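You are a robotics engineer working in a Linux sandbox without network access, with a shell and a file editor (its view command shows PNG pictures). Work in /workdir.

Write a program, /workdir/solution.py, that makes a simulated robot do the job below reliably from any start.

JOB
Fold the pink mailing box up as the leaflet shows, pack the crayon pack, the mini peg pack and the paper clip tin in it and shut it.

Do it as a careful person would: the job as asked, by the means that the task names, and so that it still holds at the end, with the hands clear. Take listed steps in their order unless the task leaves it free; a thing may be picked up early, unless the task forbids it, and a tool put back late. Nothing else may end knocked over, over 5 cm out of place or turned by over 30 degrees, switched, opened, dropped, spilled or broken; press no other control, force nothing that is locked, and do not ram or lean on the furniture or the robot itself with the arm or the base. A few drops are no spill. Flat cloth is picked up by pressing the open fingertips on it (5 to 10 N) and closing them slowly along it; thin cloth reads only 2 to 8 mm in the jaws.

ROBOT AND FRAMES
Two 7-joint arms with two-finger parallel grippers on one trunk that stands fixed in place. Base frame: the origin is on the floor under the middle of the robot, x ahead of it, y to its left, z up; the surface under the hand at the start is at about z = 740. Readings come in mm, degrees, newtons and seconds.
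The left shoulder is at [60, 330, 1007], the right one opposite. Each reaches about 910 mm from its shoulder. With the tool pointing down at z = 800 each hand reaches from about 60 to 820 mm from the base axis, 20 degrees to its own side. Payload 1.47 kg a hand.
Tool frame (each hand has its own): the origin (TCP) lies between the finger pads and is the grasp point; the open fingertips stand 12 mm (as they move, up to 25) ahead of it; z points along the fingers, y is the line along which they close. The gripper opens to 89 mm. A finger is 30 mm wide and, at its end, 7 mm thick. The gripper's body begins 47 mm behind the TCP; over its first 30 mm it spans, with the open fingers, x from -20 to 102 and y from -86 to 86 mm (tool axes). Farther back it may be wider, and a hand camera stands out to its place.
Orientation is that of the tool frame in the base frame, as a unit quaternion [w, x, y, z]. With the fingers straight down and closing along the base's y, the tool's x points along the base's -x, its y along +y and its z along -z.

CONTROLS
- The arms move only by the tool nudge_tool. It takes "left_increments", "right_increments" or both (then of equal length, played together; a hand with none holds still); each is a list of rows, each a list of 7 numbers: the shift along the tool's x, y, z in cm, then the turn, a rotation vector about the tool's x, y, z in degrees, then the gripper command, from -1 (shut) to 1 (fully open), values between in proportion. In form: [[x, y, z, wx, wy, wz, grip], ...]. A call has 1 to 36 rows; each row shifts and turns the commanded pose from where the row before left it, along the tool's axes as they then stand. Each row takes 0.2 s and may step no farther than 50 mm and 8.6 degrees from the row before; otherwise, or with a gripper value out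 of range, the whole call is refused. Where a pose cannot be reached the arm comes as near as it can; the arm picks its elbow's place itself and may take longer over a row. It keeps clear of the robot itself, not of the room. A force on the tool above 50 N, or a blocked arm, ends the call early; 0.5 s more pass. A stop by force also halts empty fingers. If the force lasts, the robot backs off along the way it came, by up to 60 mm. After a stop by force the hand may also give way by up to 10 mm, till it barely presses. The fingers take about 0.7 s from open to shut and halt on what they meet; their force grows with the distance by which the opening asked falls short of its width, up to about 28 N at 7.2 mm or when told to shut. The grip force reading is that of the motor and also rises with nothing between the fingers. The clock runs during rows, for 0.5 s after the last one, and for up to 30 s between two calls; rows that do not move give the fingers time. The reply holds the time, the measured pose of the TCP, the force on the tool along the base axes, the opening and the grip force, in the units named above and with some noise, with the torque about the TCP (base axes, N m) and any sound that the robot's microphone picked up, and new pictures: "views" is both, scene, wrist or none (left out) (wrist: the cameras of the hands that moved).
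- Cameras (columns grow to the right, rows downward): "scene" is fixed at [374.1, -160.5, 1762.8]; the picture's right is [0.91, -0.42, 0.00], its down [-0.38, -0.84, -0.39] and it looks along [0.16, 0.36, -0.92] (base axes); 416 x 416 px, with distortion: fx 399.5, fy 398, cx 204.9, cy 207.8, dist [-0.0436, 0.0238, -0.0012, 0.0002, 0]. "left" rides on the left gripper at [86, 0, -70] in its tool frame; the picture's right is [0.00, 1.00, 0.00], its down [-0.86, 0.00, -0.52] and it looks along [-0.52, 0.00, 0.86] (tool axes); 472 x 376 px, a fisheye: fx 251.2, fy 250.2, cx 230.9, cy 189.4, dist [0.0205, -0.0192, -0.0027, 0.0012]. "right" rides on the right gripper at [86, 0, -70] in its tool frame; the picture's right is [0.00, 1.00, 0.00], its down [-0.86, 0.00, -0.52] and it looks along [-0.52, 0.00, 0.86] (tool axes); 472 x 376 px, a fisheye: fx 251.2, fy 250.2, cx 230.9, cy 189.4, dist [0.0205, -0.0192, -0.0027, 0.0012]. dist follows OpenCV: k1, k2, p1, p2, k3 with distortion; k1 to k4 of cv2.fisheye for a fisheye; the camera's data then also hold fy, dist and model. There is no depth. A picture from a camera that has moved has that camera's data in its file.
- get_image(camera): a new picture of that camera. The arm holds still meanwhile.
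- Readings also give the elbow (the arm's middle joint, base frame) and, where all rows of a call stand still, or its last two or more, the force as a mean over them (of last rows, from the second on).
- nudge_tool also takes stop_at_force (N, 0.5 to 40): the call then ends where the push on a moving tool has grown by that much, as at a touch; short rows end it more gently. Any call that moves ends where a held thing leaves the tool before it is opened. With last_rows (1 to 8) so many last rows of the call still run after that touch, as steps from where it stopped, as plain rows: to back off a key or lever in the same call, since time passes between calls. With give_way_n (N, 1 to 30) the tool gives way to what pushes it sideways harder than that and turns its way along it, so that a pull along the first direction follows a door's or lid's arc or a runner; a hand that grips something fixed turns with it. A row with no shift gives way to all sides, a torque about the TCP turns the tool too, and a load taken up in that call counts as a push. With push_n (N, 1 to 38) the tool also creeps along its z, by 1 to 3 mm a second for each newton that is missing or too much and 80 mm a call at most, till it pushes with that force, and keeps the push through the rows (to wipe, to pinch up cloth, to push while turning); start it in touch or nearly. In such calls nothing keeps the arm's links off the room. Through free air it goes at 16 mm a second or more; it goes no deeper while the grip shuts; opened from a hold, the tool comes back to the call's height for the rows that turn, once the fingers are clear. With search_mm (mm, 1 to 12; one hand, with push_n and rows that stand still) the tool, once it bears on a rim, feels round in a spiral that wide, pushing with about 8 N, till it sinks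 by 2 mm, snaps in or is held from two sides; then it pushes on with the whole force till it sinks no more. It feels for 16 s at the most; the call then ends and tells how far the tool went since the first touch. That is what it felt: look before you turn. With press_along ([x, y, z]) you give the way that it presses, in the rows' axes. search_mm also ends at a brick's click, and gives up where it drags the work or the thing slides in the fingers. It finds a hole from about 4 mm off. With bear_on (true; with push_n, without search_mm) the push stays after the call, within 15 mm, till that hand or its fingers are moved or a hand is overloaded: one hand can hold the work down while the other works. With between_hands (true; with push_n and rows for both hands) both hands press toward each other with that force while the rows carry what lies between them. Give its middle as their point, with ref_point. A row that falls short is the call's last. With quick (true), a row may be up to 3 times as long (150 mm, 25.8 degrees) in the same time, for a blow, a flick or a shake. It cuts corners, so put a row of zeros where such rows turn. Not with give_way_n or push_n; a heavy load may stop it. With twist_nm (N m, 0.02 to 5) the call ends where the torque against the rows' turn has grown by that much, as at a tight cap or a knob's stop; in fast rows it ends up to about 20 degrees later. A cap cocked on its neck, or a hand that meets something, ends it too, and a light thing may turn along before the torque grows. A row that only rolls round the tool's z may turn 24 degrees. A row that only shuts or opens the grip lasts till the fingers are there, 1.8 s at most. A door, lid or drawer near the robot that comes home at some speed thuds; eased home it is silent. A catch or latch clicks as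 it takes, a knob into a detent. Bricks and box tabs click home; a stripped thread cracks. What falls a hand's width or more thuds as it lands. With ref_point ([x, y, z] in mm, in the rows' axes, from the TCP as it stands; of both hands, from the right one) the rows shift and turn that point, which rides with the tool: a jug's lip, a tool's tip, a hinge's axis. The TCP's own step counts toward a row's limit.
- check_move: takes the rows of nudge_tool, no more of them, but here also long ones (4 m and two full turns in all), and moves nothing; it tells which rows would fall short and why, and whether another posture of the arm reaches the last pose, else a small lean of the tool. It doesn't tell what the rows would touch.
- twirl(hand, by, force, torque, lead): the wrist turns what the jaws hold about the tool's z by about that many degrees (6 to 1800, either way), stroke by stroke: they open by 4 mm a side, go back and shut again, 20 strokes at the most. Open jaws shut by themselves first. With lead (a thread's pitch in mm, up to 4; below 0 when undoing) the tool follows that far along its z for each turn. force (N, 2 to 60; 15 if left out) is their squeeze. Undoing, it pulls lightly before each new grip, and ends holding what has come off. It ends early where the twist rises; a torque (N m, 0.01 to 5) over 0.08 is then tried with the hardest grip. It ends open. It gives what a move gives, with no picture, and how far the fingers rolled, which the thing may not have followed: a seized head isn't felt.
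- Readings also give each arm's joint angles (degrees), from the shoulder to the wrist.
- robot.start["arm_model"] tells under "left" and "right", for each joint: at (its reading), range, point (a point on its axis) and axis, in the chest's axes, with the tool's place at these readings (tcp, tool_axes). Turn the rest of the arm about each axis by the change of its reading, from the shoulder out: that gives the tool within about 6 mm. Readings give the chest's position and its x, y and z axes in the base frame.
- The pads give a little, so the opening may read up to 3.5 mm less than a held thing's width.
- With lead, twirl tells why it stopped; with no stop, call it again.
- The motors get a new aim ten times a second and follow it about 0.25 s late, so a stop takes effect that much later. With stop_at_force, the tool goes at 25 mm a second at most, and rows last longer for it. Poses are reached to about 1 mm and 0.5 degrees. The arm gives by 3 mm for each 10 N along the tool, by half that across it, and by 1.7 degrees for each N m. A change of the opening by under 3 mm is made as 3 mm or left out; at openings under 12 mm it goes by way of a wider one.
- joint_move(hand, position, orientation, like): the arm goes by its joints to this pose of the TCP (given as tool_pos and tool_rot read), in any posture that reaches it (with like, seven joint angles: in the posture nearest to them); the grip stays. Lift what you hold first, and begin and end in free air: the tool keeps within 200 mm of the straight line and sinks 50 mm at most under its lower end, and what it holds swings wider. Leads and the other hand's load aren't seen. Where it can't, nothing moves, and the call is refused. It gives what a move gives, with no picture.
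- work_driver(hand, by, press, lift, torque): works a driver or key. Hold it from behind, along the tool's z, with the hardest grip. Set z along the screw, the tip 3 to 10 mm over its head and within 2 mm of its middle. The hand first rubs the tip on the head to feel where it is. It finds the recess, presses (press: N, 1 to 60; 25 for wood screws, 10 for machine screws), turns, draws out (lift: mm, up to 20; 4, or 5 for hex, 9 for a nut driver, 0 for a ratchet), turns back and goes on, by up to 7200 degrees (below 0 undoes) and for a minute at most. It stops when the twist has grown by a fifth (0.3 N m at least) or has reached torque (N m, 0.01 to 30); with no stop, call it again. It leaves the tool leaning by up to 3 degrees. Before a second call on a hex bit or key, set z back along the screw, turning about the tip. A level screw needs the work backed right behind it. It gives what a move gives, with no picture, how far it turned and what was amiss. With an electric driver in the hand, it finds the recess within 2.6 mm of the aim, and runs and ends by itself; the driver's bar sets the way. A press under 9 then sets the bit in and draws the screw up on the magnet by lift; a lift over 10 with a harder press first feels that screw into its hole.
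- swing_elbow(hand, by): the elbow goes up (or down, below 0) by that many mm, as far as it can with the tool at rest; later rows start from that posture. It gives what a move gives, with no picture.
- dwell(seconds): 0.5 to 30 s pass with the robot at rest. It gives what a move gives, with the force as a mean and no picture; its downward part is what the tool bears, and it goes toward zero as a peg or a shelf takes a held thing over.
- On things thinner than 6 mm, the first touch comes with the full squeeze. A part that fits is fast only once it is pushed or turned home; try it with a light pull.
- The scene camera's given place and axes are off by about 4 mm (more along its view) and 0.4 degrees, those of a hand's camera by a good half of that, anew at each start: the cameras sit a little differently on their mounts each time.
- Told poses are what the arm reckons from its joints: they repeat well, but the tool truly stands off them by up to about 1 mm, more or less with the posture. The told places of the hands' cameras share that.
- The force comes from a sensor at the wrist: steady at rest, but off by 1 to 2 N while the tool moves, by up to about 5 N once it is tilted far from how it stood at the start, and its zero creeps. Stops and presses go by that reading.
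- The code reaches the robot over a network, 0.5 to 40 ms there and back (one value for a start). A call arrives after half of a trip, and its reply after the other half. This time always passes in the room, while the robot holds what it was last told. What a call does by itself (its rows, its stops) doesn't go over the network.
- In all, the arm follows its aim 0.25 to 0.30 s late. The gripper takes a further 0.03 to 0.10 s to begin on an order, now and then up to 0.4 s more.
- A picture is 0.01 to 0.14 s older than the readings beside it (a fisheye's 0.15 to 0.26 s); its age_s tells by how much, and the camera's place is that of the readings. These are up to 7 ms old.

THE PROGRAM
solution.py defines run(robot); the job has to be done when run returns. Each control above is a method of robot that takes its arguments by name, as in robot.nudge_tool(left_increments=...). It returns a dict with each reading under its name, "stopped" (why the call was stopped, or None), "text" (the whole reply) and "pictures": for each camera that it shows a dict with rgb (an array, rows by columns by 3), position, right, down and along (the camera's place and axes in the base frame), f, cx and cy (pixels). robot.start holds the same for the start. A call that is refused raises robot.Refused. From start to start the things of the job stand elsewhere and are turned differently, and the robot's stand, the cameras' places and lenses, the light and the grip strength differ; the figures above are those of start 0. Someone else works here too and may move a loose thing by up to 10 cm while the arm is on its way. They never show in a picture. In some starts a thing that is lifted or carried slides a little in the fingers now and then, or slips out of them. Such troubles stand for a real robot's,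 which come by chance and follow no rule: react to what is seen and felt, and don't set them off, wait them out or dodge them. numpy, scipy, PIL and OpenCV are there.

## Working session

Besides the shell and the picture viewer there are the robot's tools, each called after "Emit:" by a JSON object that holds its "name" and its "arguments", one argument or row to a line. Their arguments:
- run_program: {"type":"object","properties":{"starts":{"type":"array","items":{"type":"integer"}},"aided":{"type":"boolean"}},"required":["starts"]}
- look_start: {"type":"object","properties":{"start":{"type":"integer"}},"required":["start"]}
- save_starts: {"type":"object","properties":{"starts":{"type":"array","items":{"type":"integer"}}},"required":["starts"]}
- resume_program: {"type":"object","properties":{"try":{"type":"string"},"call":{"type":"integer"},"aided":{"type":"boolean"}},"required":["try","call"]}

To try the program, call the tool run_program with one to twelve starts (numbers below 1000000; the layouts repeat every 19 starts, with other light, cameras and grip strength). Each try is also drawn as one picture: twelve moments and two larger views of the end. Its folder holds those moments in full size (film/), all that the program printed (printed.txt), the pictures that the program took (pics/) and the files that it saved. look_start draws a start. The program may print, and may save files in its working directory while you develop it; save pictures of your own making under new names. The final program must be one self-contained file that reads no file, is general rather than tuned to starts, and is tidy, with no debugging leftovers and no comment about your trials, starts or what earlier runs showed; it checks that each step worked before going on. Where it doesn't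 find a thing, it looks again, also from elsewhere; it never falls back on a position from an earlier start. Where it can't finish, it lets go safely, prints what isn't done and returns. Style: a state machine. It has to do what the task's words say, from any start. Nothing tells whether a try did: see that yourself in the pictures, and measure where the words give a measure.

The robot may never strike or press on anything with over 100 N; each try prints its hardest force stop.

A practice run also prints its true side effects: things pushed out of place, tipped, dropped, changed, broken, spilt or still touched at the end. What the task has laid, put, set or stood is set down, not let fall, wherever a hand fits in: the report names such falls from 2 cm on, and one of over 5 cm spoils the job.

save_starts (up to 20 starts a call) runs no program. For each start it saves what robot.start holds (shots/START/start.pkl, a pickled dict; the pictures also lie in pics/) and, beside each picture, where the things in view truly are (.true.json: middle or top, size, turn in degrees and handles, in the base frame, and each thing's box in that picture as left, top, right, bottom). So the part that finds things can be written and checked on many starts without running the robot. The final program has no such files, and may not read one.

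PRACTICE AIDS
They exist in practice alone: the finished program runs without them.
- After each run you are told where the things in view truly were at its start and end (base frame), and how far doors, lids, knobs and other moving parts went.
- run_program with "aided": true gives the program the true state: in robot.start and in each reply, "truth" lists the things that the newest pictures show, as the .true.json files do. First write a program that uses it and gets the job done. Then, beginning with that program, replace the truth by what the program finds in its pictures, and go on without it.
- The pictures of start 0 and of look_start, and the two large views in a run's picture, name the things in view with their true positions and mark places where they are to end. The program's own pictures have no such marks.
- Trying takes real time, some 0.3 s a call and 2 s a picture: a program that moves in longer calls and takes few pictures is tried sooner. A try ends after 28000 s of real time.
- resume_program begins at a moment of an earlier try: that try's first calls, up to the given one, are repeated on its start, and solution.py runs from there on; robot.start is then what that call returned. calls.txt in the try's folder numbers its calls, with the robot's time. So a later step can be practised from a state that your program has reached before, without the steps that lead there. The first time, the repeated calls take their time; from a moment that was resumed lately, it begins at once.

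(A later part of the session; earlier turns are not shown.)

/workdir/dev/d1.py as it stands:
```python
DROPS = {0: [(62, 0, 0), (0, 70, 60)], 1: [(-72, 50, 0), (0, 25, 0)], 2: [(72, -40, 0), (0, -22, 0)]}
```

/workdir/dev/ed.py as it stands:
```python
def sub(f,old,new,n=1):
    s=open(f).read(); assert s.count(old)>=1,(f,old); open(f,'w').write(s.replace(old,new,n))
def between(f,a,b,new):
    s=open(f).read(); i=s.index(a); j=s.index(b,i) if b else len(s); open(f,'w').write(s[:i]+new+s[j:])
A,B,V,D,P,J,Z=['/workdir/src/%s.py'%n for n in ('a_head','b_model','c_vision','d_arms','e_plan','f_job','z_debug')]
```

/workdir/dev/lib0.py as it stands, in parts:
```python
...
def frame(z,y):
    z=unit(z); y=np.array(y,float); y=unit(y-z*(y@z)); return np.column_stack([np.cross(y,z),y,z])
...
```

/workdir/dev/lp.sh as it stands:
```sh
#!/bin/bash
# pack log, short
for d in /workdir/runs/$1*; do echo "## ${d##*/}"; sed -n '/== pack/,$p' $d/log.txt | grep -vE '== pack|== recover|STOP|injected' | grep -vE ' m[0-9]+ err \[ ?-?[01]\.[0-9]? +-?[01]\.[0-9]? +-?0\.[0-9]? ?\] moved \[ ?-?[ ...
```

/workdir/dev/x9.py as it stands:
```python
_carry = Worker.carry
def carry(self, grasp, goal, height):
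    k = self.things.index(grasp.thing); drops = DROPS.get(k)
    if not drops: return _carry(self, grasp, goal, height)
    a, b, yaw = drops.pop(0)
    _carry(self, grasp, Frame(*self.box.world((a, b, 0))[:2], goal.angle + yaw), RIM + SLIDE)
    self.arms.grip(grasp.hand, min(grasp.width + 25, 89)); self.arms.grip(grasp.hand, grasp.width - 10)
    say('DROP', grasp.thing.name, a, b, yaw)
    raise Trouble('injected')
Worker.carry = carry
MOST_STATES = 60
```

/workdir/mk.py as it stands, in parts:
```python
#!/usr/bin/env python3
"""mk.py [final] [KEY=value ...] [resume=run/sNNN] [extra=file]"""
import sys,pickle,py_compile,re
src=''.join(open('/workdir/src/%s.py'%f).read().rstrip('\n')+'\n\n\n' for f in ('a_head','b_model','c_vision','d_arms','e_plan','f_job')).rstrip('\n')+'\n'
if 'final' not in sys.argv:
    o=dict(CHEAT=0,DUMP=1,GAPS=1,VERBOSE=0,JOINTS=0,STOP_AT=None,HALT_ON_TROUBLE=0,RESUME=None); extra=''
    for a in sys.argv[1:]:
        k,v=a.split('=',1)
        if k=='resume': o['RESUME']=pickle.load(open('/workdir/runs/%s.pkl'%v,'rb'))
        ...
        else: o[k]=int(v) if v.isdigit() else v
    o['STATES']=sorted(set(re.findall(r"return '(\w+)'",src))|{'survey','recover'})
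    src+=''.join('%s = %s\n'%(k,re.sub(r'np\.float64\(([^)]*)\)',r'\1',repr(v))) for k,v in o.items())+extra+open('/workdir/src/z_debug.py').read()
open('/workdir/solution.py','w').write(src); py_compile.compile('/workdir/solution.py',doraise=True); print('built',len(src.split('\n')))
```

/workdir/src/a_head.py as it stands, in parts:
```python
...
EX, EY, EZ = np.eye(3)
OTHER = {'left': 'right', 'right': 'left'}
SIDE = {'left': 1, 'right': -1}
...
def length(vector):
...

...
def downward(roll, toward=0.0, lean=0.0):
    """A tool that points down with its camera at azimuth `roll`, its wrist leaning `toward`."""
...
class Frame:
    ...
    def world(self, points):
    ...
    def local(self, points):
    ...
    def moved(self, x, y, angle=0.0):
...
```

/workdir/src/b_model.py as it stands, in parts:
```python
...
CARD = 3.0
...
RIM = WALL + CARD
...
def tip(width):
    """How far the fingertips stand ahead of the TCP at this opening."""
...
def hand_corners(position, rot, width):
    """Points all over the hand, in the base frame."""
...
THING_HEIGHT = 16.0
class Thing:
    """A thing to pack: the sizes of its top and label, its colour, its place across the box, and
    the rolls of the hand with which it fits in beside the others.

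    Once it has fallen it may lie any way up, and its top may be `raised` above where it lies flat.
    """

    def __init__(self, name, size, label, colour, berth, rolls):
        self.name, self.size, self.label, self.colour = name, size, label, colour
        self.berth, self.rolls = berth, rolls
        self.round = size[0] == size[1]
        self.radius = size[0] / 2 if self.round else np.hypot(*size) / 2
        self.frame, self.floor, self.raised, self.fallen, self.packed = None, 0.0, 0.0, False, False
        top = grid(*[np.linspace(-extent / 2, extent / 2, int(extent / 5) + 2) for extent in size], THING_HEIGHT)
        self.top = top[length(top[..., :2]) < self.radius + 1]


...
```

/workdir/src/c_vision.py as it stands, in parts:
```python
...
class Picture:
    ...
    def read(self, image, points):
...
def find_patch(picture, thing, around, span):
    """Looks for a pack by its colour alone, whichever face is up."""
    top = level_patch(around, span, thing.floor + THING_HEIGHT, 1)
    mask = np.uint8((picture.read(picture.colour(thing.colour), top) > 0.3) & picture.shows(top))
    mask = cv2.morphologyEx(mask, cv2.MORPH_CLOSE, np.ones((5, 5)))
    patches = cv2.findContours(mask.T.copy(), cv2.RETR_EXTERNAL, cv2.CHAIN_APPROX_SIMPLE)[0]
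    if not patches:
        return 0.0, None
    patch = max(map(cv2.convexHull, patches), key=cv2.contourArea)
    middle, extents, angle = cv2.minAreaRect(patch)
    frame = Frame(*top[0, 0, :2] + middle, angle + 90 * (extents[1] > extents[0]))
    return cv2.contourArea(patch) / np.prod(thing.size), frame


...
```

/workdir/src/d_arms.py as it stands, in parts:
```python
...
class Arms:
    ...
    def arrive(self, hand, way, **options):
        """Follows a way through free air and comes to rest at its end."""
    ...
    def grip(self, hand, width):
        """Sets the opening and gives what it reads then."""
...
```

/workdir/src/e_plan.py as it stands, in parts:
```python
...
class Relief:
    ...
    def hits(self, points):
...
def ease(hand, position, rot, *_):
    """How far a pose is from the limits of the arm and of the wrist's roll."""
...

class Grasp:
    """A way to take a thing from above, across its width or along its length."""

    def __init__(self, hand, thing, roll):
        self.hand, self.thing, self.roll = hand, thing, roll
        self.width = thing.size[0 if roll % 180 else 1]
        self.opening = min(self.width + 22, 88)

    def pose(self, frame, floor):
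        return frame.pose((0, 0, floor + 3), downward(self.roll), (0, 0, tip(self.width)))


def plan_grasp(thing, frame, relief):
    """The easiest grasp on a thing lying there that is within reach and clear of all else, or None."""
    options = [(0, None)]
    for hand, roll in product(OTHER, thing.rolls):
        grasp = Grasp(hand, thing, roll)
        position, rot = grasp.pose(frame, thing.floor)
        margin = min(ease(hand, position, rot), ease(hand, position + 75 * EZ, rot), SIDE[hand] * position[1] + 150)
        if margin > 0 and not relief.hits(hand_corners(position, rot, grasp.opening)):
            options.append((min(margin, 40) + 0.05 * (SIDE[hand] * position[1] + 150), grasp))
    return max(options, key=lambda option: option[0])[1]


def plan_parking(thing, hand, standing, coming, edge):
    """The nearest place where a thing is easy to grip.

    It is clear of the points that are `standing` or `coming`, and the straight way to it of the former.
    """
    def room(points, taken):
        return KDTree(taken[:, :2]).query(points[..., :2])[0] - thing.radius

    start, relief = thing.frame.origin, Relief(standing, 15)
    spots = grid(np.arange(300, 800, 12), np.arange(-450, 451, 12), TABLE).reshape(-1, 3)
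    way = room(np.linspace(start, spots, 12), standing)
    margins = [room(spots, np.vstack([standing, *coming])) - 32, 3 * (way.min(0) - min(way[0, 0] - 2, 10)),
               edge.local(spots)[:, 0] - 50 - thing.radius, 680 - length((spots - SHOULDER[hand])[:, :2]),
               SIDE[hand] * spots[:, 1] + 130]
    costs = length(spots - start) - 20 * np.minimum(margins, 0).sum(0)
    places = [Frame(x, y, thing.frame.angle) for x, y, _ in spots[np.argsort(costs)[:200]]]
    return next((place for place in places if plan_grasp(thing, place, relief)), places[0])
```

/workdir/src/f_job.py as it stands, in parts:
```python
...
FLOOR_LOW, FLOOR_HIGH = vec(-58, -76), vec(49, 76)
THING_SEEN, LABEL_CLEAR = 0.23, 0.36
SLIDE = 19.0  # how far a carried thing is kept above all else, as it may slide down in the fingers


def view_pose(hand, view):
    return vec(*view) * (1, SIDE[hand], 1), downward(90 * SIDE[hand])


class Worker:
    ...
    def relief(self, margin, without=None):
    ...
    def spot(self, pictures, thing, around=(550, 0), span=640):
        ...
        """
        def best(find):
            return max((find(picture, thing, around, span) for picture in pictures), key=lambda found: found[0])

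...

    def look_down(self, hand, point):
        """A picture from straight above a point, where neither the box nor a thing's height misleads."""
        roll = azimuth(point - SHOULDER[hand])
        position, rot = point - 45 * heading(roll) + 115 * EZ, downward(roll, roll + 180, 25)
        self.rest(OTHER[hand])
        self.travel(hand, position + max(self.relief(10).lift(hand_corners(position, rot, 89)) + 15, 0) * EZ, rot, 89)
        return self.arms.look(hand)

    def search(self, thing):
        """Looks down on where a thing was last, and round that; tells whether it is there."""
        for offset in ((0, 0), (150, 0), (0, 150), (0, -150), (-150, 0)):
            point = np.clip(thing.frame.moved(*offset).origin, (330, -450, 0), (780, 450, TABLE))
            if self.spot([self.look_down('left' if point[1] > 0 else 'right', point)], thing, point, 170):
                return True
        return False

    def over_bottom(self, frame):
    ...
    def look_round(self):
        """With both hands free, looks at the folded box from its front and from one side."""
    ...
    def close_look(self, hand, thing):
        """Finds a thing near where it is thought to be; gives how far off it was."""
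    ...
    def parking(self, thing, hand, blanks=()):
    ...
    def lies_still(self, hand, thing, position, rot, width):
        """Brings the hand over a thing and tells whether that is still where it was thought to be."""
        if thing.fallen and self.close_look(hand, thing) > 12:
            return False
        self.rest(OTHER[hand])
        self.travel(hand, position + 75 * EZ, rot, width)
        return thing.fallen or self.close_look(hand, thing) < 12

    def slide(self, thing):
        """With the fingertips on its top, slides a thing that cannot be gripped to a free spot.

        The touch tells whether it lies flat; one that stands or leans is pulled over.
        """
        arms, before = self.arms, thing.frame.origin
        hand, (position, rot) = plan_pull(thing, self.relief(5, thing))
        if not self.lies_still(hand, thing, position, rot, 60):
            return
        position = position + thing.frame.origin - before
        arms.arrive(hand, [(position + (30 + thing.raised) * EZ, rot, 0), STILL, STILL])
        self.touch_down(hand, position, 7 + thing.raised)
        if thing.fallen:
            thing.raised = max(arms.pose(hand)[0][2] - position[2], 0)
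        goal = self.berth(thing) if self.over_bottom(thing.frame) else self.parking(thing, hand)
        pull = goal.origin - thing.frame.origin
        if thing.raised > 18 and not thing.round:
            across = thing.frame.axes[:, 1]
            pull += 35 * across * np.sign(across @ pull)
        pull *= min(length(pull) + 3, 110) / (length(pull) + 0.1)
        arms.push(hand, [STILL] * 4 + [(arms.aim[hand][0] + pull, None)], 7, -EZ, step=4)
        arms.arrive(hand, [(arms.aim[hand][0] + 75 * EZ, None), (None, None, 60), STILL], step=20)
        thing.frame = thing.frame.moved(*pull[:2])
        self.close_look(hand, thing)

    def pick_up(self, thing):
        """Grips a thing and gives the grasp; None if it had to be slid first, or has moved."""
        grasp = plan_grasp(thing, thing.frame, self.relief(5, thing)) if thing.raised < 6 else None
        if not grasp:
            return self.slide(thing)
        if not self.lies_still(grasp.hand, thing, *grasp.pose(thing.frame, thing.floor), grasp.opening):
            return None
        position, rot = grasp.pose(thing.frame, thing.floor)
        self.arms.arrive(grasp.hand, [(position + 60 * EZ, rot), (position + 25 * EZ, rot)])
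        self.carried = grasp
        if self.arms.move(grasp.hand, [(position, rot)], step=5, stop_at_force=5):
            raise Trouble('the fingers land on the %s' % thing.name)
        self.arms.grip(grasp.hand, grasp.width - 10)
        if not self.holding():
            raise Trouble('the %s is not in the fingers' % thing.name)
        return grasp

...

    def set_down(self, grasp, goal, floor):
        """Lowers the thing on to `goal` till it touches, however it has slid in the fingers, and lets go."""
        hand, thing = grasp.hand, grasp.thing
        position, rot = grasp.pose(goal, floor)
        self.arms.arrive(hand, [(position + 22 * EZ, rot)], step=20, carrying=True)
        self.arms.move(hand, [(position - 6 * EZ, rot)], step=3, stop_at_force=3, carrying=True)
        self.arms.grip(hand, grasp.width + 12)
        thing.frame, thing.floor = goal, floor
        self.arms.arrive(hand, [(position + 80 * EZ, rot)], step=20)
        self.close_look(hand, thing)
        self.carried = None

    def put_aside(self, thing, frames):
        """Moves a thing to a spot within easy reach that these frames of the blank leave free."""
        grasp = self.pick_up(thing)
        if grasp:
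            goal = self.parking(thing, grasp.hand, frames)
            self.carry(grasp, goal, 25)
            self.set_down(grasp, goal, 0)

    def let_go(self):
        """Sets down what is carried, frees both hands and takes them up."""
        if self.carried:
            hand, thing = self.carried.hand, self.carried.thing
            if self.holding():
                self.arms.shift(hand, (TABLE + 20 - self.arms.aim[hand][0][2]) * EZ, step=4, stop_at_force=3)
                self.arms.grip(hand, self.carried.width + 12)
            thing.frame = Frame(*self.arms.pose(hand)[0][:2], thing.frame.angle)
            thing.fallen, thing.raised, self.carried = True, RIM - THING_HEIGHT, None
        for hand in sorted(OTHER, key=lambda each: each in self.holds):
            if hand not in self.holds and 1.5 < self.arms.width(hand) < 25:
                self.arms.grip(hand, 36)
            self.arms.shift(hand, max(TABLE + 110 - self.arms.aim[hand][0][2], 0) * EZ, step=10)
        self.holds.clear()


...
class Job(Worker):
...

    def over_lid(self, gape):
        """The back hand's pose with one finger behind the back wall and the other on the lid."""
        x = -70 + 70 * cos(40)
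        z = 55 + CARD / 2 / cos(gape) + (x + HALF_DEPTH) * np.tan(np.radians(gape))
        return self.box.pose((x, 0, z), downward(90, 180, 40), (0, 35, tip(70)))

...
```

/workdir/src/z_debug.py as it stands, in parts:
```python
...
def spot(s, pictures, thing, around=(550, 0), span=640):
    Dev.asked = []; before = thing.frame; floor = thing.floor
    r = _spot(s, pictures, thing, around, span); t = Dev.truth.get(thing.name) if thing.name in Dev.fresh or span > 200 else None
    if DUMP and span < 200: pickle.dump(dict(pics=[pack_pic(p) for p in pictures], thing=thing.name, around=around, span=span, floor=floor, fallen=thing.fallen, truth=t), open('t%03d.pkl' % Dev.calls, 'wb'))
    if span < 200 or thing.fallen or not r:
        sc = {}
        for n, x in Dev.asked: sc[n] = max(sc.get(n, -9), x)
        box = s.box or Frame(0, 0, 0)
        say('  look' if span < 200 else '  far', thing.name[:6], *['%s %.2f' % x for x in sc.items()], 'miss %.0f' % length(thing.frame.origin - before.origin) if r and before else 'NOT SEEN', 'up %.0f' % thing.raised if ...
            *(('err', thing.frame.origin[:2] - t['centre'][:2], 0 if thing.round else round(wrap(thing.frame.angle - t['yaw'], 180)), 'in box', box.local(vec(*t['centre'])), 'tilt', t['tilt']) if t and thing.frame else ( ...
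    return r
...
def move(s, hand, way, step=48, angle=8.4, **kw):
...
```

Emit:
{"name": "resume_program", "arguments": {
  "try": "067_start12",
  "call": 292,
  "aided": true
}}

```text
start 12: the program ran to its end; ended at 1475 s after 399 calls; force stops 0; side effects: crayon pack was let fall 3 cm into its place; picture: runs/072_start12/film.png
truly, at the start (base frame, mm): pink mailing box middle [487.0, 77.0, 741.0], turned 23.0 degrees; crayon pack middle [574.0, -441.0, 748.0], turned 130.0 degrees; pink mailing box inside top [486.0, 79.0, 743.0], turned 23.0 degrees; mini peg pack middle [645.0, 289.0, 748.0], turned -145.0 degrees; paper clip tin middle [749.0, -334.0, 748.0], turned -139.0 degrees; pink mailing box left front ear middle [418.0, -52.0, 741.0], turned to -0.0 degrees (shut 90.0, open 0.0); pink mailing box back wall middle [450.0, 163.0, 741.0], turned to -0.0 degrees (shut 90.0, open 0.0); pink mailing box lid middle [416.0, 244.0, 741.0], turned to -0.0 degrees (shut 90.0, open 0.0); pink mailing box inner wall middle [546.0, -63.0, 741.0], turned to -0.0 degrees (shut 90.0, open 0.0); pink mailing box left back ear middle [347.0, 119.0, 741.0], turned to 0.0 degrees (shut 90.0, open 0.0); pink mailing box left lid wing middle [322.0, 208.0, 741.0], turned to 0.0 degrees (shut 90.0, open 0.0); pink mailing box wall top middle [534.0, -36.0, 741.0], turned to -0.0 degrees (shut 90.0, open 0.0); pink mailing box right back ear middle [555.0, 206.0, 741.0], turned to 0.0 degrees (shut 90.0, open 0.0); pink mailing box right lid wing middle [509.0, 287.0, 741.0], turned to 0.0 degrees (shut 90.0, open 0.0); pink mailing box front wall middle [523.0, -9.0, 741.0], turned to -0.0 degrees (shut 90.0, open 0.0); pink mailing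 box lid flap middle [384.0, 321.0, 741.0], turned to 0.0 degrees (shut 90.0, open 0.0)
truly, at the end (base frame, mm): pink mailing box middle [477.0, -40.0, 741.0], turned -1.0 degrees; crayon pack middle [473.0, -139.0, 777.0], turned 89.0 degrees; pink mailing box inside top [477.0, -38.0, 743.0], turned -1.0 degrees; mini peg pack middle [645.0, 289.0, 748.0], turned -145.0 degrees; paper clip tin middle [749.0, -334.0, 748.0], turned -139.0 degrees; pink mailing box wall top middle [476.0, -103.0, 795.0], turned to 78.6 degrees (shut 90.0, open 0.0); pink mailing box front wall middle [476.0, -107.0, 768.0], turned to 89.6 degrees (shut 90.0, open 0.0); pink mailing box inner wall middle [476.0, -99.0, 770.0], turned to 100.5 degrees (shut 90.0, open 0.0); pink mailing box left side middle [390.0, -38.0, 768.0], turned to 88.7 degrees (shut 90.0, open 0.0); pink mailing box right side middle [564.0, -42.0, 768.0], turned to 90.2 degrees (shut 90.0, open 0.0); pink mailing box lid flap middle [483.0, 180.0, 859.0], turned to 43.3 degrees (shut 90.0, open 0.0); pink mailing box left back ear middle [421.0, 25.0, 769.0], turned to 90.2 degrees (shut 90.0, open 0.0); pink mailing box right back ear middle [536.0, 22.0, 768.0], turned to 89.6 degrees (shut 90.0, open 0.0); pink mailing box back wall middle [480.0, 49.0, 756.0], turned to 33.0 degrees (shut 90.0, open 0.0); pink mailing box left lid wing middle [401.0, 117.0, 822.0], turned to 93.8 degrees (shut 90.0, open 0.0); pink mailing box lid middle [481.0, 123.0, 804.0], turned to 0.0 degrees (shut 90.0, open 0.0)
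truly, parts that move: pink mailing box left front ear turns from 90 (shut) to 0 (open) degrees: -0 at the start, -0 to -0 on the way, -0 at the end; pink mailing box back wall turns from 90 (shut) to 0 (open) degrees: -0 at the start, -0 to 33.1 on the way, 33 at the end; pink mailing box lid turns from 90 (shut) to 0 (open) degrees: -0 at the start, -0 to 0.1 on the way, 0 at the end; pink mailing box inner wall turns from 90 (shut) to 0 (open) degrees: -0 at the start, -0 to 100.5 on the way, 100.5 at the end; pink mailing box left back ear turns from 90 (shut) to 0 (open) degrees: 0 at the start, 0 to 90.2 on the way, 90.2 at the end; pink mailing box left lid wing turns from 90 (shut) to 0 (open) degrees: 0 at the start, 0 to 93.8 on the way, 93.8 at the end; pink mailing box wall top turns from 90 (shut) to 0 (open) degrees: -0 at the start, -0 to 78.6 on the way, 78.6 at the end; pink mailing box right back ear turns from 90 (shut) to 0 (open) degrees: 0 at the start, 0 to 89.6 on the way, 89.6 at the end
Could not pack the things: injected.
Not done: pack the things, shut the lid, take the hands away.
691 END pack t=1474 S+=90 S-=89 FE+=90 FE-=90 BE+=90 BE-=90 W+=92 W-=94 F=43 BW=33 FW=90 WT=79 IW=100
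```

```bash
cd /workdir; dev/lp.sh 072 50
```

```text
## 072_start12
294 crayon L 0.58 miss 1 err [-0.5 1. ] 0 [397.8 110.8 8. ] tilt 0
300 DROP crayon pack 62 0 0
310 far crayon L 0.43 miss 13 up 40 err [ 2. 24.] 1 [99.5 -1.9 37. ] tilt 43
317 crayon L 0.34 patch 1.03 miss 21 up 40 err [-2. 3.5] 1 [99.1 -0.2 37. ] tilt 43
323 crayon L 0.39 miss 10 up 40 err [-1. -6.5] 1 [98.9 -0.4 37. ] tilt 43
331 crayon L 0.45 miss 91 up 29 err [ 7.3 15.7] -9 [98.9 -0.4 37. ] tilt 42
337 crayon L 0.36 miss 28 up 29 err [ -1.7 -10.3] 3 [99.3 -0.5 37. ] tilt 42
345 crayon L 0.46 miss 17 up 29 err [-0.7 6.7] 1 [99.6 -0. 37. ] tilt 42
351 crayon L 0.39 miss 14 up 29 err [-0.7 -7.3] 1 [99.7 -0.6 37. ] tilt 42
357 crayon L 0.44 miss 14 up 29 err [-0.7 6.7] 1 [100.3 -0.2 37. ] tilt 42
363 crayon L 0.38 miss 14 up 29 err [-0.7 -7.3] 1 [99.6 -1. 37. ] tilt 42
371 crayon L 0.44 miss 14 up 29 err [-0.7 6.7] 1 [99.5 -0.9 37. ] tilt 42
377 crayon L 0.38 miss 14 up 29 err [-0.7 -7.3] 1 [99.7 -1. 37. ] tilt 42
383 crayon L 0.45 miss 14 up 29 err [-0.7 6.7] 1 [99.6 -0.3 37. ] tilt 42
389 crayon L 0.38 miss 14 up 29 err [-0.7 -7.3] 1 [99.5 -0.8 37. ] tilt 42
397 crayon L 0.45 miss 14 up 29 err [-0.7 6.7] 1 [99.5 -0.8 37. ] tilt 42
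403 crayon L 0.39 miss 14 up 29 err [-0.7 -7.3] 1 [99.6 -0.7 37. ] tilt 42
409 crayon L 0.45 miss 14 up 29 err [-0.7 6.7] 1 [99.6 -0.6 37. ] tilt 42
415 crayon L 0.38 miss 14 up 29 err [-0.7 -7.3] 1 [99.6 -0.2 37. ] tilt 42
423 crayon L 0.45 miss 14 up 29 err [-0.7 6.7] 1 [99.6 -0.4 37. ] tilt 42
429 crayon L 0.39 miss 14 up 29 err [-0.7 -7.3] 1 [99.6 -0.6 37. ] tilt 42
435 crayon L 0.44 miss 14 up 29 err [-0.7 6.7] 1 [99.9 -0.4 37. ] tilt 42
441 crayon L 0.38 miss 14 up 29 err [-0.7 -7.3] 1 [99.4 -0.7 37. ] tilt 42
449 crayon L 0.44 miss 14 up 29 err [-0.7 6.7] 1 [99.7 -0.7 37. ] tilt 42
455 crayon L 0.38 miss 14 up 29 err [-0.7 -7.3] 1 [99.8 -0.3 37. ] tilt 42
461 crayon L 0.44 miss 14 up 29 err [-0.7 6.7] 1 [99.6 -0.7 37. ] tilt 42
467 crayon L 0.38 miss 14 up 29 err [-0.7 -7.3] 1 [99.6 -1.1 37. ] tilt 42
475 crayon L 0.44 miss 14 up 29 err [-0.7 6.7] 1 [99.6 -0.5 37. ] tilt 42
481 crayon L 0.39 miss 14 up 29 err [-0.7 -7.3] 1 [100. -0.3 37. ] tilt 42
487 crayon L 0.45 miss 14 up 29 err [-0.7 6.7] 1 [99.7 -0.1 37. ] tilt 42
493 crayon L 0.39 miss 14 up 29 err [-0.7 -7.3] 1 [99.8 -0.5 37. ] tilt 42
501 crayon L 0.44 miss 14 up 29 err [-0.7 6.7] 1 [99.6 -0.7 37. ] tilt 42
507 crayon L 0.39 miss 14 up 29 err [-0.7 -7.3] 1 [99.8 -0.5 37. ] tilt 42
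513 crayon L 0.44 miss 14 up 29 err [-0.7 6.7] 1 [99.7 -0.6 37. ] tilt 42
519 crayon L 0.38 miss 14 up 29 err [-0.7 -7.3] 1 [99.6 -0.7 37. ] tilt 42
527 crayon L 0.45 miss 14 up 29 err [-0.7 6.7] 1 [99.6 -0.3 37. ] tilt 42
533 crayon L 0.39 miss 14 up 29 err [-0.7 -7.3] 1 [99.6 -0.8 37. ] tilt 42
539 crayon L 0.45 miss 14 up 29 err [-0.7 6.7] 1 [99.8 -0.4 37. ] tilt 42
545 crayon L 0.39 miss 14 up 29 err [-0.7 -7.3] 1 [99.6 -0.7 37. ] tilt 42
553 crayon L 0.44 miss 14 up 29 err [-0.7 6.7] 1 [99.3 -0.7 37. ] tilt 42
559 crayon L 0.38 miss 14 up 29 err [-0.7 -7.3] 1 [99.8 -0.8 37. ] tilt 42
565 crayon L 0.45 miss 14 up 29 err [-0.7 6.7] 1 [99.8 -0.6 37. ] tilt 42
571 crayon L 0.39 miss 14 up 29 err [-0.7 -7.3] 1 [99.5 0. 37. ] tilt 42
579 crayon L 0.44 miss 14 up 29 err [-0.7 6.7] 1 [99.6 -0.6 37. ] tilt 42
585 crayon L 0.38 miss 14 up 29 err [-0.7 -7.3] 1 [100.2 -0.5 37. ] tilt 42
591 crayon L 0.44 miss 14 up 29 err [-0.7 6.7] 1 [100. -0.4 37. ] tilt 42
597 crayon L 0.39 miss 14 up 29 err [-0.7 -7.3] 1 [99.4 -0.7 37. ] tilt 42
605 crayon L 0.44 miss 14 up 29 err [-0.7 6.7] 1 [99.6 -0.6 37. ] tilt 42
611 crayon L 0.38 miss 14 up 29 err [-0.7 -7.3] 1 [99.9 -0.7 37. ] tilt 42
617 crayon L 0.45 miss 14 up 29 err [-0.7 6.7] 1 [99.7 -0.4 37. ] tilt 42
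```

```bash
cd /workdir; cat > /tmp/e.py <<'E'
exec(open('/workdir/dev/ed.py').read())
sub(B,'''    Once it has fallen it may lie any way up, and its top may be `raised` above where it lies flat.
''','''    Once it has fallen it may lie any way up, its top may be `raised` above where it lies flat,
    and it may be `wedged` so that it does not follow a pull on its top.
''')
sub(B,"        self.frame, self.floor, self.raised, self.fallen, self.packed = None, 0.0, 0.0, False, False\n",
"        self.frame, self.floor, self.raised = None, 0.0, 0.0\n        self.fallen = self.wedged = self.packed = False\n")
between(P,'class Grasp:','def plan_parking(','''class Grasp:
    """A way to take a thing from above, across its width or along its length."""

    def __init__(self, hand, thing, roll):
        self.hand, self.thing, self.roll, self.height = hand, thing, roll, thing.raised
        self.width = thing.size[0 if roll % 180 else 1]
        self.opening = min(self.width + 22, 88)

    def pose(self, frame, floor):
        return frame.pose((0, 0, floor + self.height + 3), downward(self.roll), (0, 0, tip(self.width)))


def plan_grasp(thing, frame, relief):
    """The easiest grasp on a thing lying there that is within reach and clear of all else, or None."""
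    options = [(0, None)]
    for hand, roll in product(OTHER, {*thing.rolls, 0, 180} if thing.wedged else thing.rolls):
        grasp = Grasp(hand, thing, roll)
        position, rot = grasp.pose(frame, thing.floor)
        margin = min(ease(hand, position, rot), ease(hand, position + 75 * EZ, rot), SIDE[hand] * position[1] + 150)
        if margin > 0 and not relief.hits(hand_corners(position, rot, grasp.opening)):
            options.append((min(margin, 40) + 0.05 * (SIDE[hand] * position[1] + 150), grasp))
    return max(options, key=lambda option: option[0])[1]


''')
sub(J,'''def view_pose(hand, view):''','''def nearer_hand(point):
    return 'left' if point[1] > 0 else 'right'


def view_pose(hand, view):''')
sub(J,"self.look_down('left' if point[1] > 0 else 'right', point)","self.look_down(nearer_hand(point), point)")
sub(J,'''        if thing.fallen and self.close_look(hand, thing) > 12:
            return False
''','')
sub(J,'''        thing.frame = thing.frame.moved(*pull[:2])
        self.close_look(hand, thing)
''','''        thing.frame = thing.frame.moved(*pull[:2])
        self.close_look(hand, thing)
        thing.wedged = thing.raised > FLAT and length(thing.frame.origin - before) < 20
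''')
between(J,'    def pick_up(','        if not self.lies_still(grasp.hand','''    def pick_up(self, thing):
        """Grips a thing and gives the grasp; None if it had to be slid first, or has moved."""
        grasp = None
        if thing.raised < FLAT or thing.wedged:
            grasp = plan_grasp(thing, thing.frame, self.relief(5, thing))
        if not grasp:
            self.slide(thing)
            return None
''')
between(J,'    def set_down(','    def let_go(','''    def set_down(self, grasp, goal, floor):
        """Lowers the thing on to `goal` till it lies there, however it sits in the fingers, and lets go."""
        arms, hand, thing = self.arms, grasp.hand, grasp.thing
        position, rot = grasp.pose(goal, floor)
        arms.arrive(hand, [(position + 22 * EZ, rot)], step=20, carrying=True)
        arms.move(hand, [(position - (grasp.height + 6) * EZ, rot)], step=3, stop_at_force=10 if thing.wedged else 3,
                  carrying=True)
        arms.grip(hand, grasp.width + 12)
        thing.frame, thing.floor, thing.wedged = goal, floor, False
        arms.arrive(hand, [(position + 80 * EZ, rot)], step=20)
        self.close_look(hand, thing)
        self.carried = None

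    def put_aside(self, thing, frames=()):
        """Moves a thing to a spot within easy reach that these frames of the blank leave free."""
        grasp = self.pick_up(thing)
        if grasp:
            goal = self.parking(thing, grasp.hand, frames)
            self.carry(grasp, goal, 25)
            self.set_down(grasp, goal, 0)

''')
sub(J,"            thing.fallen, thing.raised, self.carried = True, RIM - THING_HEIGHT, None\n","            thing.fallen, thing.wedged, thing.raised, self.carried = True, False, RIM - THING_HEIGHT, None\n")
sub(J,"THING_SEEN, LABEL_CLEAR = 0.23, 0.36\n","THING_SEEN, LABEL_CLEAR = 0.23, 0.36\nFLAT = 6.0\n")
between(J,"        if thing.fallen:\n            self.look_round()","    def over_lid(",'''        if thing.fallen:
            self.look_round()
            self.close_look(nearer_hand(thing.frame.origin), thing)
        spots = self.box.local(thing.frame.world(thing.top))[:, :2]
        if (spots > FLOOR_LOW).all() and (spots < FLOOR_HIGH).all() and thing.raised < THING_HEIGHT + 2:
            thing.packed = True
        elif thing.wedged:
            self.put_aside(thing)
        else:
            grasp = self.pick_up(thing)
            if grasp:
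                berth = self.berth(thing, (90 if thing.round else thing.rolls[0]) - grasp.roll)
                self.carry(grasp, berth, RIM + SLIDE)
                self.set_down(grasp, berth, CARD)
        return 'pack'

''')
sub(Z,"'up %.0f' % thing.raised if thing.fallen else ''","'up %.0f%s' % (thing.raised, 'W' * thing.wedged) if thing.fallen else ''")
E
python3 /tmp/e.py; sed -i 's/if not drops: return/if not drops or grasp.thing.wedged: return/' dev/x9.py; sed -i "s/grep -vE 'miss \[01\] up'/grep -vE 'miss [0-3] up| far '/" dev/lp.sh; ./mk.py resume=067_start12/s292 extra=x9.py extra=d1.py STOP_AT=lower_lid
```

```text
built 1897
```

Emit:
{"name": "resume_program", "arguments": {
  "try": "067_start12",
  "call": 292,
  "aided": true
}}

```text
start 12: the program crashed; ended at 595 s after 0 calls; force stops 0; side effects: none; picture: runs/073_start12/film.png
truly, at the start (base frame, mm): pink mailing box middle [487.0, 77.0, 741.0], turned 23.0 degrees; crayon pack middle [574.0, -441.0, 748.0], turned 130.0 degrees; pink mailing box inside top [486.0, 79.0, 743.0], turned 23.0 degrees; mini peg pack middle [645.0, 289.0, 748.0], turned -145.0 degrees; paper clip tin middle [749.0, -334.0, 748.0], turned -139.0 degrees; pink mailing box left front ear middle [418.0, -52.0, 741.0], turned to -0.0 degrees (shut 90.0, open 0.0); pink mailing box back wall middle [450.0, 163.0, 741.0], turned to -0.0 degrees (shut 90.0, open 0.0); pink mailing box lid middle [416.0, 244.0, 741.0], turned to -0.0 degrees (shut 90.0, open 0.0); pink mailing box inner wall middle [546.0, -63.0, 741.0], turned to -0.0 degrees (shut 90.0, open 0.0); pink mailing box left back ear middle [347.0, 119.0, 741.0], turned to 0.0 degrees (shut 90.0, open 0.0); pink mailing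 box left lid wing middle [322.0, 208.0, 741.0], turned to 0.0 degrees (shut 90.0, open 0.0); pink mailing box wall top middle [534.0, -36.0, 741.0], turned to -0.0 degrees (shut 90.0, open 0.0); pink mailing box right back ear middle [555.0, 206.0, 741.0], turned to 0.0 degrees (shut 90.0, open 0.0); pink mailing box right lid wing middle [509.0, 287.0, 741.0], turned to 0.0 degrees (shut 90.0, open 0.0); pink mailing box front wall middle [523.0, -9.0, 741.0], turned to -0.0 degrees (shut 90.0, open 0.0); pink mailing box lid flap middle [384.0, 321.0, 741.0], turned to 0.0 degrees (shut 90.0, open 0.0)
truly, at the end (base frame, mm): pink mailing box middle [477.0, -41.0, 741.0], turned -2.0 degrees; crayon pack middle [574.0, -441.0, 748.0], turned 130.0 degrees; pink mailing box inside top [477.0, -39.0, 743.0], turned -2.0 degrees; mini peg pack middle [645.0, 289.0, 748.0], turned -145.0 degrees; paper clip tin middle [749.0, -334.0, 748.0], turned -139.0 degrees; pink mailing box wall top middle [475.0, -104.0, 795.0], turned to 78.6 degrees (shut 90.0, open 0.0); pink mailing box right side middle [563.0, -43.0, 768.0], turned to 90.2 degrees (shut 90.0, open 0.0); pink mailing box inner wall middle [476.0, -100.0, 770.0], turned to 100.5 degrees (shut 90.0, open 0.0); pink mailing box front wall middle [475.0, -107.0, 768.0], turned to 89.6 degrees (shut 90.0, open 0.0); pink mailing box right back ear middle [536.0, 21.0, 768.0], turned to 89.6 degrees (shut 90.0, open 0.0); pink mailing box right lid wing middle [562.0, 112.0, 822.0], turned to 92.5 degrees (shut 90.0, open 0.0); pink mailing box lid flap middle [483.0, 179.0, 859.0], turned to 43.3 degrees (shut 90.0, open 0.0); pink mailing box back wall middle [479.0, 48.0, 756.0], turned to 33.1 degrees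 (shut 90.0, open 0.0); pink mailing box left back ear middle [421.0, 24.0, 769.0], turned to 90.2 degrees (shut 90.0, open 0.0); pink mailing box left side middle [390.0, -38.0, 768.0], turned to 88.7 degrees (shut 90.0, open 0.0); pink mailing box lid middle [481.0, 122.0, 804.0], turned to 0.1 degrees (shut 90.0, open 0.0)
truly, parts that move: pink mailing box left front ear turns from 90 (shut) to 0 (open) degrees: -0 at the start, -0 to -0 on the way, -0 at the end; pink mailing box back wall turns from 90 (shut) to 0 (open) degrees: -0 at the start, -0 to 33.1 on the way, 33.1 at the end; pink mailing box lid turns from 90 (shut) to 0 (open) degrees: -0 at the start, -0 to 0.1 on the way, 0.1 at the end; pink mailing box inner wall turns from 90 (shut) to 0 (open) degrees: -0 at the start, -0 to 100.5 on the way, 100.5 at the end; pink mailing box left back ear turns from 90 (shut) to 0 (open) degrees: 0 at the start, 0 to 90.2 on the way, 90.2 at the end; pink mailing box left lid wing turns from 90 (shut) to 0 (open) degrees: 0 at the start, 0 to 0 on the way, 0 at the end; pink mailing box wall top turns from 90 (shut) to 0 (open) degrees: -0 at the start, -0 to 78.6 on the way, 78.6 at the end; pink mailing box right back ear turns from 90 (shut) to 0 (open) degrees: 0 at the start, 0 to 89.6 on the way, 89.6 at the end
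Traceback (most recent call last):
  File "solution.py", line 1891, in <module>
    for _n in STATES: wrap_state(_n)
                      ~~~~~~~~~~^^^^
  File "solution.py", line 1877, in wrap_state
    f = getattr(Job, name)
AttributeError: type object 'Job' has no attribute 'left'
```

```bash
cd /workdir; dev/lp.sh 073 45
```

```text
## 073_start12sed: can't read /workdir/runs/073_start12/log.txt: No such file or directory
```

```bash
cd /workdir; sed -i "s/|{'survey','recover'})/-{'left'}|{'survey','recover'})/" mk.py; sed -i "s/print('built'/import runpy; runpy.run_path('\/workdir\/solution.py'); print('built'/" mk.py; ./mk.py resume=067_start12/s292 extra=x9.py extra=d1.py STOP_AT=lower_lid; python3 -m pyflakes --version 2>&1 | head -1
```

```text
built 1897
python3.13: No module named pyflakes
```

Emit:
{"name": "resume_program", "arguments": {
  "try": "067_start12",
  "call": 292,
  "aided": true
}}

```text
start 12: the program crashed; ended at 680 s after 41 calls; force stops 0; side effects: none; picture: runs/074_start12/film.png
truly, at the start (base frame, mm): pink mailing box middle [487.0, 77.0, 741.0], turned 23.0 degrees; crayon pack middle [574.0, -441.0, 748.0], turned 130.0 degrees; pink mailing box inside top [486.0, 79.0, 743.0], turned 23.0 degrees; mini peg pack middle [645.0, 289.0, 748.0], turned -145.0 degrees; paper clip tin middle [749.0, -334.0, 748.0], turned -139.0 degrees; pink mailing box left front ear middle [418.0, -52.0, 741.0], turned to -0.0 degrees (shut 90.0, open 0.0); pink mailing box back wall middle [450.0, 163.0, 741.0], turned to -0.0 degrees (shut 90.0, open 0.0); pink mailing box lid middle [416.0, 244.0, 741.0], turned to -0.0 degrees (shut 90.0, open 0.0); pink mailing box inner wall middle [546.0, -63.0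, 741.0], turned to -0.0 degrees (shut 90.0, open 0.0); pink mailing box left back ear middle [347.0, 119.0, 741.0], turned to 0.0 degrees (shut 90.0, open 0.0); pink mailing box left lid wing middle [322.0, 208.0, 741.0], turned to 0.0 degrees (shut 90.0, open 0.0); pink mailing box wall top middle [534.0, -36.0, 741.0], turned to -0.0 degrees (shut 90.0, open 0.0); pink mailing box right back ear middle [555.0, 206.0, 741.0], turned to 0.0 degrees (shut 90.0, open 0.0); pink mailing box right lid wing middle [509.0, 287.0, 741.0], turned to 0.0 degrees (shut 90.0, open 0.0); pink mailing box front wall middle [523.0, -9.0, 741.0], turned to -0.0 degrees (shut 90.0, open 0.0); pink mailing box lid flap middle [384.0, 321.0, 741.0], turned to 0.0 degrees (shut 90.0, open 0.0)
truly, at the end (base frame, mm): pink mailing box middle [478.0, -35.0, 741.0], turned -1.0 degrees; crayon pack middle [473.0, -127.0, 780.0], turned 89.0 degrees; pink mailing box inside top [478.0, -33.0, 743.0], turned -1.0 degrees; mini peg pack middle [645.0, 289.0, 748.0], turned -145.0 degrees; paper clip tin middle [749.0, -334.0, 748.0], turned -139.0 degrees; pink mailing box wall top middle [476.0, -98.0, 795.0], turned to 77.9 degrees (shut 90.0, open 0.0); pink mailing box front wall middle [476.0, -102.0, 768.0], turned to 89.6 degrees (shut 90.0, open 0.0); pink mailing box inner wall middle [476.0, -95.0, 770.0], turned to 101.1 degrees (shut 90.0, open 0.0); pink mailing box left side middle [391.0, -33.0, 768.0], turned to 88.7 degrees (shut 90.0, open 0.0); pink mailing box left back ear middle [421.0, 30.0, 769.0], turned to 90.2 degrees (shut 90.0, open 0.0); pink mailing box right side middle [564.0, -37.0, 768.0], turned to 90.2 degrees (shut 90.0, open 0.0); pink mailing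 box lid flap middle [483.0, 185.0, 858.0], turned to 43.3 degrees (shut 90.0, open 0.0); pink mailing box right back ear middle [536.0, 27.0, 768.0], turned to 89.6 degrees (shut 90.0, open 0.0); pink mailing box back wall middle [480.0, 54.0, 756.0], turned to 32.7 degrees (shut 90.0, open 0.0); pink mailing box left lid wing middle [401.0, 122.0, 821.0], turned to 93.8 degrees (shut 90.0, open 0.0); pink mailing box lid middle [482.0, 128.0, 803.0], turned to -0.1 degrees (shut 90.0, open 0.0)
truly, parts that move: pink mailing box left front ear turns from 90 (shut) to 0 (open) degrees: -0 at the start, -0 to -0 on the way, -0 at the end; pink mailing box back wall turns from 90 (shut) to 0 (open) degrees: -0 at the start, -0 to 33.1 on the way, 32.7 at the end; pink mailing box lid turns from 90 (shut) to 0 (open) degrees: -0 at the start, -0.1 to 0.1 on the way, -0.1 at the end; pink mailing box inner wall turns from 90 (shut) to 0 (open) degrees: -0 at the start, -0 to 101.1 on the way, 101.1 at the end; pink mailing box left back ear turns from 90 (shut) to 0 (open) degrees: 0 at the start, 0 to 90.2 on the way, 90.2 at the end; pink mailing box left lid wing turns from 90 (shut) to 0 (open) degrees: 0 at the start, 0 to 93.8 on the way, 93.8 at the end; pink mailing box wall top turns from 90 (shut) to 0 (open) degrees: -0 at the start, -0 to 78.6 on the way, 77.9 at the end; pink mailing box right back ear turns from 90 (shut) to 0 (open) degrees: 0 at the start, 0 to 89.6 on the way, 89.6 at the end
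Could not pack the things: injected.
Traceback (most recent call last):
  File "solution.py", line 1894, in run
    try: _run(Spy(robot))
         ~~~~^^^^^^^^^^^^
  File "solution.py", line 1717, in run
    state = getattr(job, state)()
  File "solution.py", line 1885, in g
    try: return f(s)
                ~^^^
  File "solution.py", line 1604, in pack
    self.close_look(nearer_hand(thing.frame.origin), thing)
    ~~~~~~~~~~~~~~~^^^^^^^^^^^^^^^^^^^^^^^^^^^^^^^^^^^^^^^^
  File "solution.py", line 1199, in close_look
    if not self.spot([picture], thing, before.origin, 170):
           ~~~~~~~~~^^^^^^^^^^^^^^^^^^^^^^^^^^^^^^^^^^^^^^
  File "solution.py", line 1836, in spot
    say('  look' if span < 200 else '  far', thing.name[:6], *['%s %.2f' % x for x in sc.items()], 'miss %.0f' % length(thing.frame.origin - before.origin) if r and before else 'NOT SEEN', 'up %.0f%s' % (thing.raised, 'W' * thing.wedged) if thing.fallen else '',
                                                                                                                                                                                                                          ~~~~^~~~~~~~~~~~~~
TypeError: can't multiply sequence by non-int of type 'numpy.bool'
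```

```bash
cd /workdir; dev/lp.sh 074 45
```

```text
## 074_start12
294 crayon L 0.57 miss 1 err [-0.5 1. ] 0 [397.8 110.8 8. ] tilt 0
300 DROP crayon pack 62 0 0
312 m01 err [-0.5 -0.2 -0.3] moved [ 3.9 -0.7] 0.5 
319 crayon L 0.25 patch 0.91 miss 26 up 40 err [-3. 2.8] 0 [89.8 -1.1 41. ] tilt 51
327 crayon L 0.38 miss 105 up 44 err [-7.8 22.2] 9 [88.8 -1.1 40. ] tilt 49
331 m03 err [-0.2 -1. -0.5] moved [-3.3 0.7] 0.4 WT 82/78 
```

```bash
cd /workdir; cat > /tmp/e.py <<'E'
exec(open('/workdir/dev/ed.py').read())
sub(Z,"'W' * thing.wedged","'W' * int(thing.wedged)")
between(J,"        def best(find):","    def look_down(",'''        finders = [find_label]
        if thing.fallen and span < 200:
            finders.append(find_disc if thing.round else find_patch)
        score, frame = max((find(picture, thing, around, span) for find in finders for picture in pictures),
                           key=lambda found: found[0])
        seen = score > (LABEL_CLEAR if thing.fallen and span > 200 else THING_SEEN)
        if seen:
            thing.frame, thing.floor = frame, CARD * self.over_bottom(frame)
        return seen

''')
sub(V,"    return cv2.contourArea(patch) / np.prod(thing.size), frame","    return min(cv2.contourArea(patch) / np.prod(thing.size), 0.48), frame")
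sub(V,'''Looks for a pack by its colour alone, whichever face is up."""''','''Looks for a pack by its colour alone, whichever face is up; it scores less than a level label."""''')
E
python3 /tmp/e.py; ./mk.py resume=067_start12/s292 extra=x9.py extra=d1.py STOP_AT=lower_lid
```

```text
built 1897
```

Emit:
{"name": "resume_program", "arguments": {
  "try": "067_start12",
  "call": 292,
  "aided": true
}}

```text
start 12: the program ran to its end; ended at 2055 s after 615 calls; force stops 0; side effects: none; picture: runs/075_start12/film.png
truly, at the start (base frame, mm): pink mailing box middle [487.0, 77.0, 741.0], turned 23.0 degrees; crayon pack middle [574.0, -441.0, 748.0], turned 130.0 degrees; pink mailing box inside top [486.0, 79.0, 743.0], turned 23.0 degrees; mini peg pack middle [645.0, 289.0, 748.0], turned -145.0 degrees; paper clip tin middle [749.0, -334.0, 748.0], turned -139.0 degrees; pink mailing box left front ear middle [418.0, -52.0, 741.0], turned to -0.0 degrees (shut 90.0, open 0.0); pink mailing box back wall middle [450.0, 163.0, 741.0], turned to -0.0 degrees (shut 90.0, open 0.0); pink mailing box lid middle [416.0, 244.0, 741.0], turned to -0.0 degrees (shut 90.0, open 0.0); pink mailing box inner wall middle [546.0, -63.0, 741.0], turned to -0.0 degrees (shut 90.0, open 0.0); pink mailing box left back ear middle [347.0, 119.0, 741.0], turned to 0.0 degrees (shut 90.0, open 0.0); pink mailing box left lid wing middle [322.0, 208.0, 741.0], turned to 0.0 degrees (shut 90.0, open 0.0); pink mailing box wall top middle [534.0, -36.0, 741.0], turned to -0.0 degrees (shut 90.0, open 0.0); pink mailing box right back ear middle [555.0, 206.0, 741.0], turned to 0.0 degrees (shut 90.0, open 0.0); pink mailing box right lid wing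 middle [509.0, 287.0, 741.0], turned to 0.0 degrees (shut 90.0, open 0.0); pink mailing box front wall middle [523.0, -9.0, 741.0], turned to -0.0 degrees (shut 90.0, open 0.0); pink mailing box lid flap middle [384.0, 321.0, 741.0], turned to 0.0 degrees (shut 90.0, open 0.0)
truly, at the end (base frame, mm): pink mailing box middle [520.0, -154.0, 741.0], turned -15.0 degrees; crayon pack middle [525.0, -152.0, 751.0], turned -105.0 degrees; pink mailing box inside top [521.0, -152.0, 743.0], turned -15.0 degrees; mini peg pack middle [590.0, -67.0, 752.0], turned -104.0 degrees; paper clip tin middle [749.0, -334.0, 748.0], turned -139.0 degrees; pink mailing box wall top middle [504.0, -215.0, 796.0], turned to 73.7 degrees (shut 90.0, open 0.0); pink mailing box inner wall middle [505.0, -211.0, 770.0], turned to 105.2 degrees (shut 90.0, open 0.0); pink mailing box front wall middle [503.0, -218.0, 768.0], turned to 89.7 degrees (shut 90.0, open 0.0); pink mailing box right front ear middle [560.0, -230.0, 769.0], turned to 89.6 degrees (shut 90.0, open 0.0); pink mailing box left side middle [436.0, -131.0, 768.0], turned to 88.5 degrees (shut 90.0, open 0.0); pink mailing box left back ear middle [481.0, -78.0, 769.0], turned to 90.0 degrees (shut 90.0, open 0.0); pink mailing box right side middle [604.0, -176.0, 768.0], turned to 88.5 degrees (shut 90.0, open 0.0); pink mailing box right back ear middle [593.0, -108.0, 769.0], turned to 90.1 degrees (shut 90.0, open 0.0); pink mailing box back wall middle [545.0, -64.0, 742.0], turned to 1.3 degrees (shut 90.0, open 0.0); pink mailing box left lid wing middle [490.0, 45.0, 764.0], turned to 93.5 degrees (shut 90.0, open 0.0); pink mailing box lid middle [567.0, 21.0, 744.0], turned to -0.0 degrees (shut 90.0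, open 0.0)
truly, parts that move: pink mailing box left front ear turns from 90 (shut) to 0 (open) degrees: -0 at the start, -0 to 89.6 on the way, 89.6 at the end; pink mailing box back wall turns from 90 (shut) to 0 (open) degrees: -0 at the start, -0 to 33.1 on the way, 1.3 at the end; pink mailing box lid turns from 90 (shut) to 0 (open) degrees: -0 at the start, -1.5 to 0.1 on the way, -0 at the end; pink mailing box inner wall turns from 90 (shut) to 0 (open) degrees: -0 at the start, -0 to 105.2 on the way, 105.2 at the end; pink mailing box left back ear turns from 90 (shut) to 0 (open) degrees: 0 at the start, 0 to 90.2 on the way, 90 at the end; pink mailing box left lid wing turns from 90 (shut) to 0 (open) degrees: 0 at the start, 0 to 93.8 on the way, 93.5 at the end; pink mailing box wall top turns from 90 (shut) to 0 (open) degrees: -0 at the start, -0 to 78.6 on the way, 73.7 at the end; pink mailing box right back ear turns from 90 (shut) to 0 (open) degrees: 0 at the start, 0 to 102.6 on the way, 90.1 at the end
Could not pack the things: injected.
Could not pack the things: injected.
Could not pack the things: the crayon pack is not in the fingers.
Could not pack the things: injected.
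Could not pack the things: the box is not where it was.
Could not pack the things: the box is not where it was.
Could not pack the things: the box is not where it was.
Could not pack the things: injected.
Could not pack the things: the box is not where it was.
Not done: pack the things, shut the lid, take the hands away.
907 END pack t=2055 S+=88 S-=88 FE+=90 FE-=90 BE+=90 BE-=90 W+=92 W-=94 F=43 FW=90 WT=74 IW=105
```

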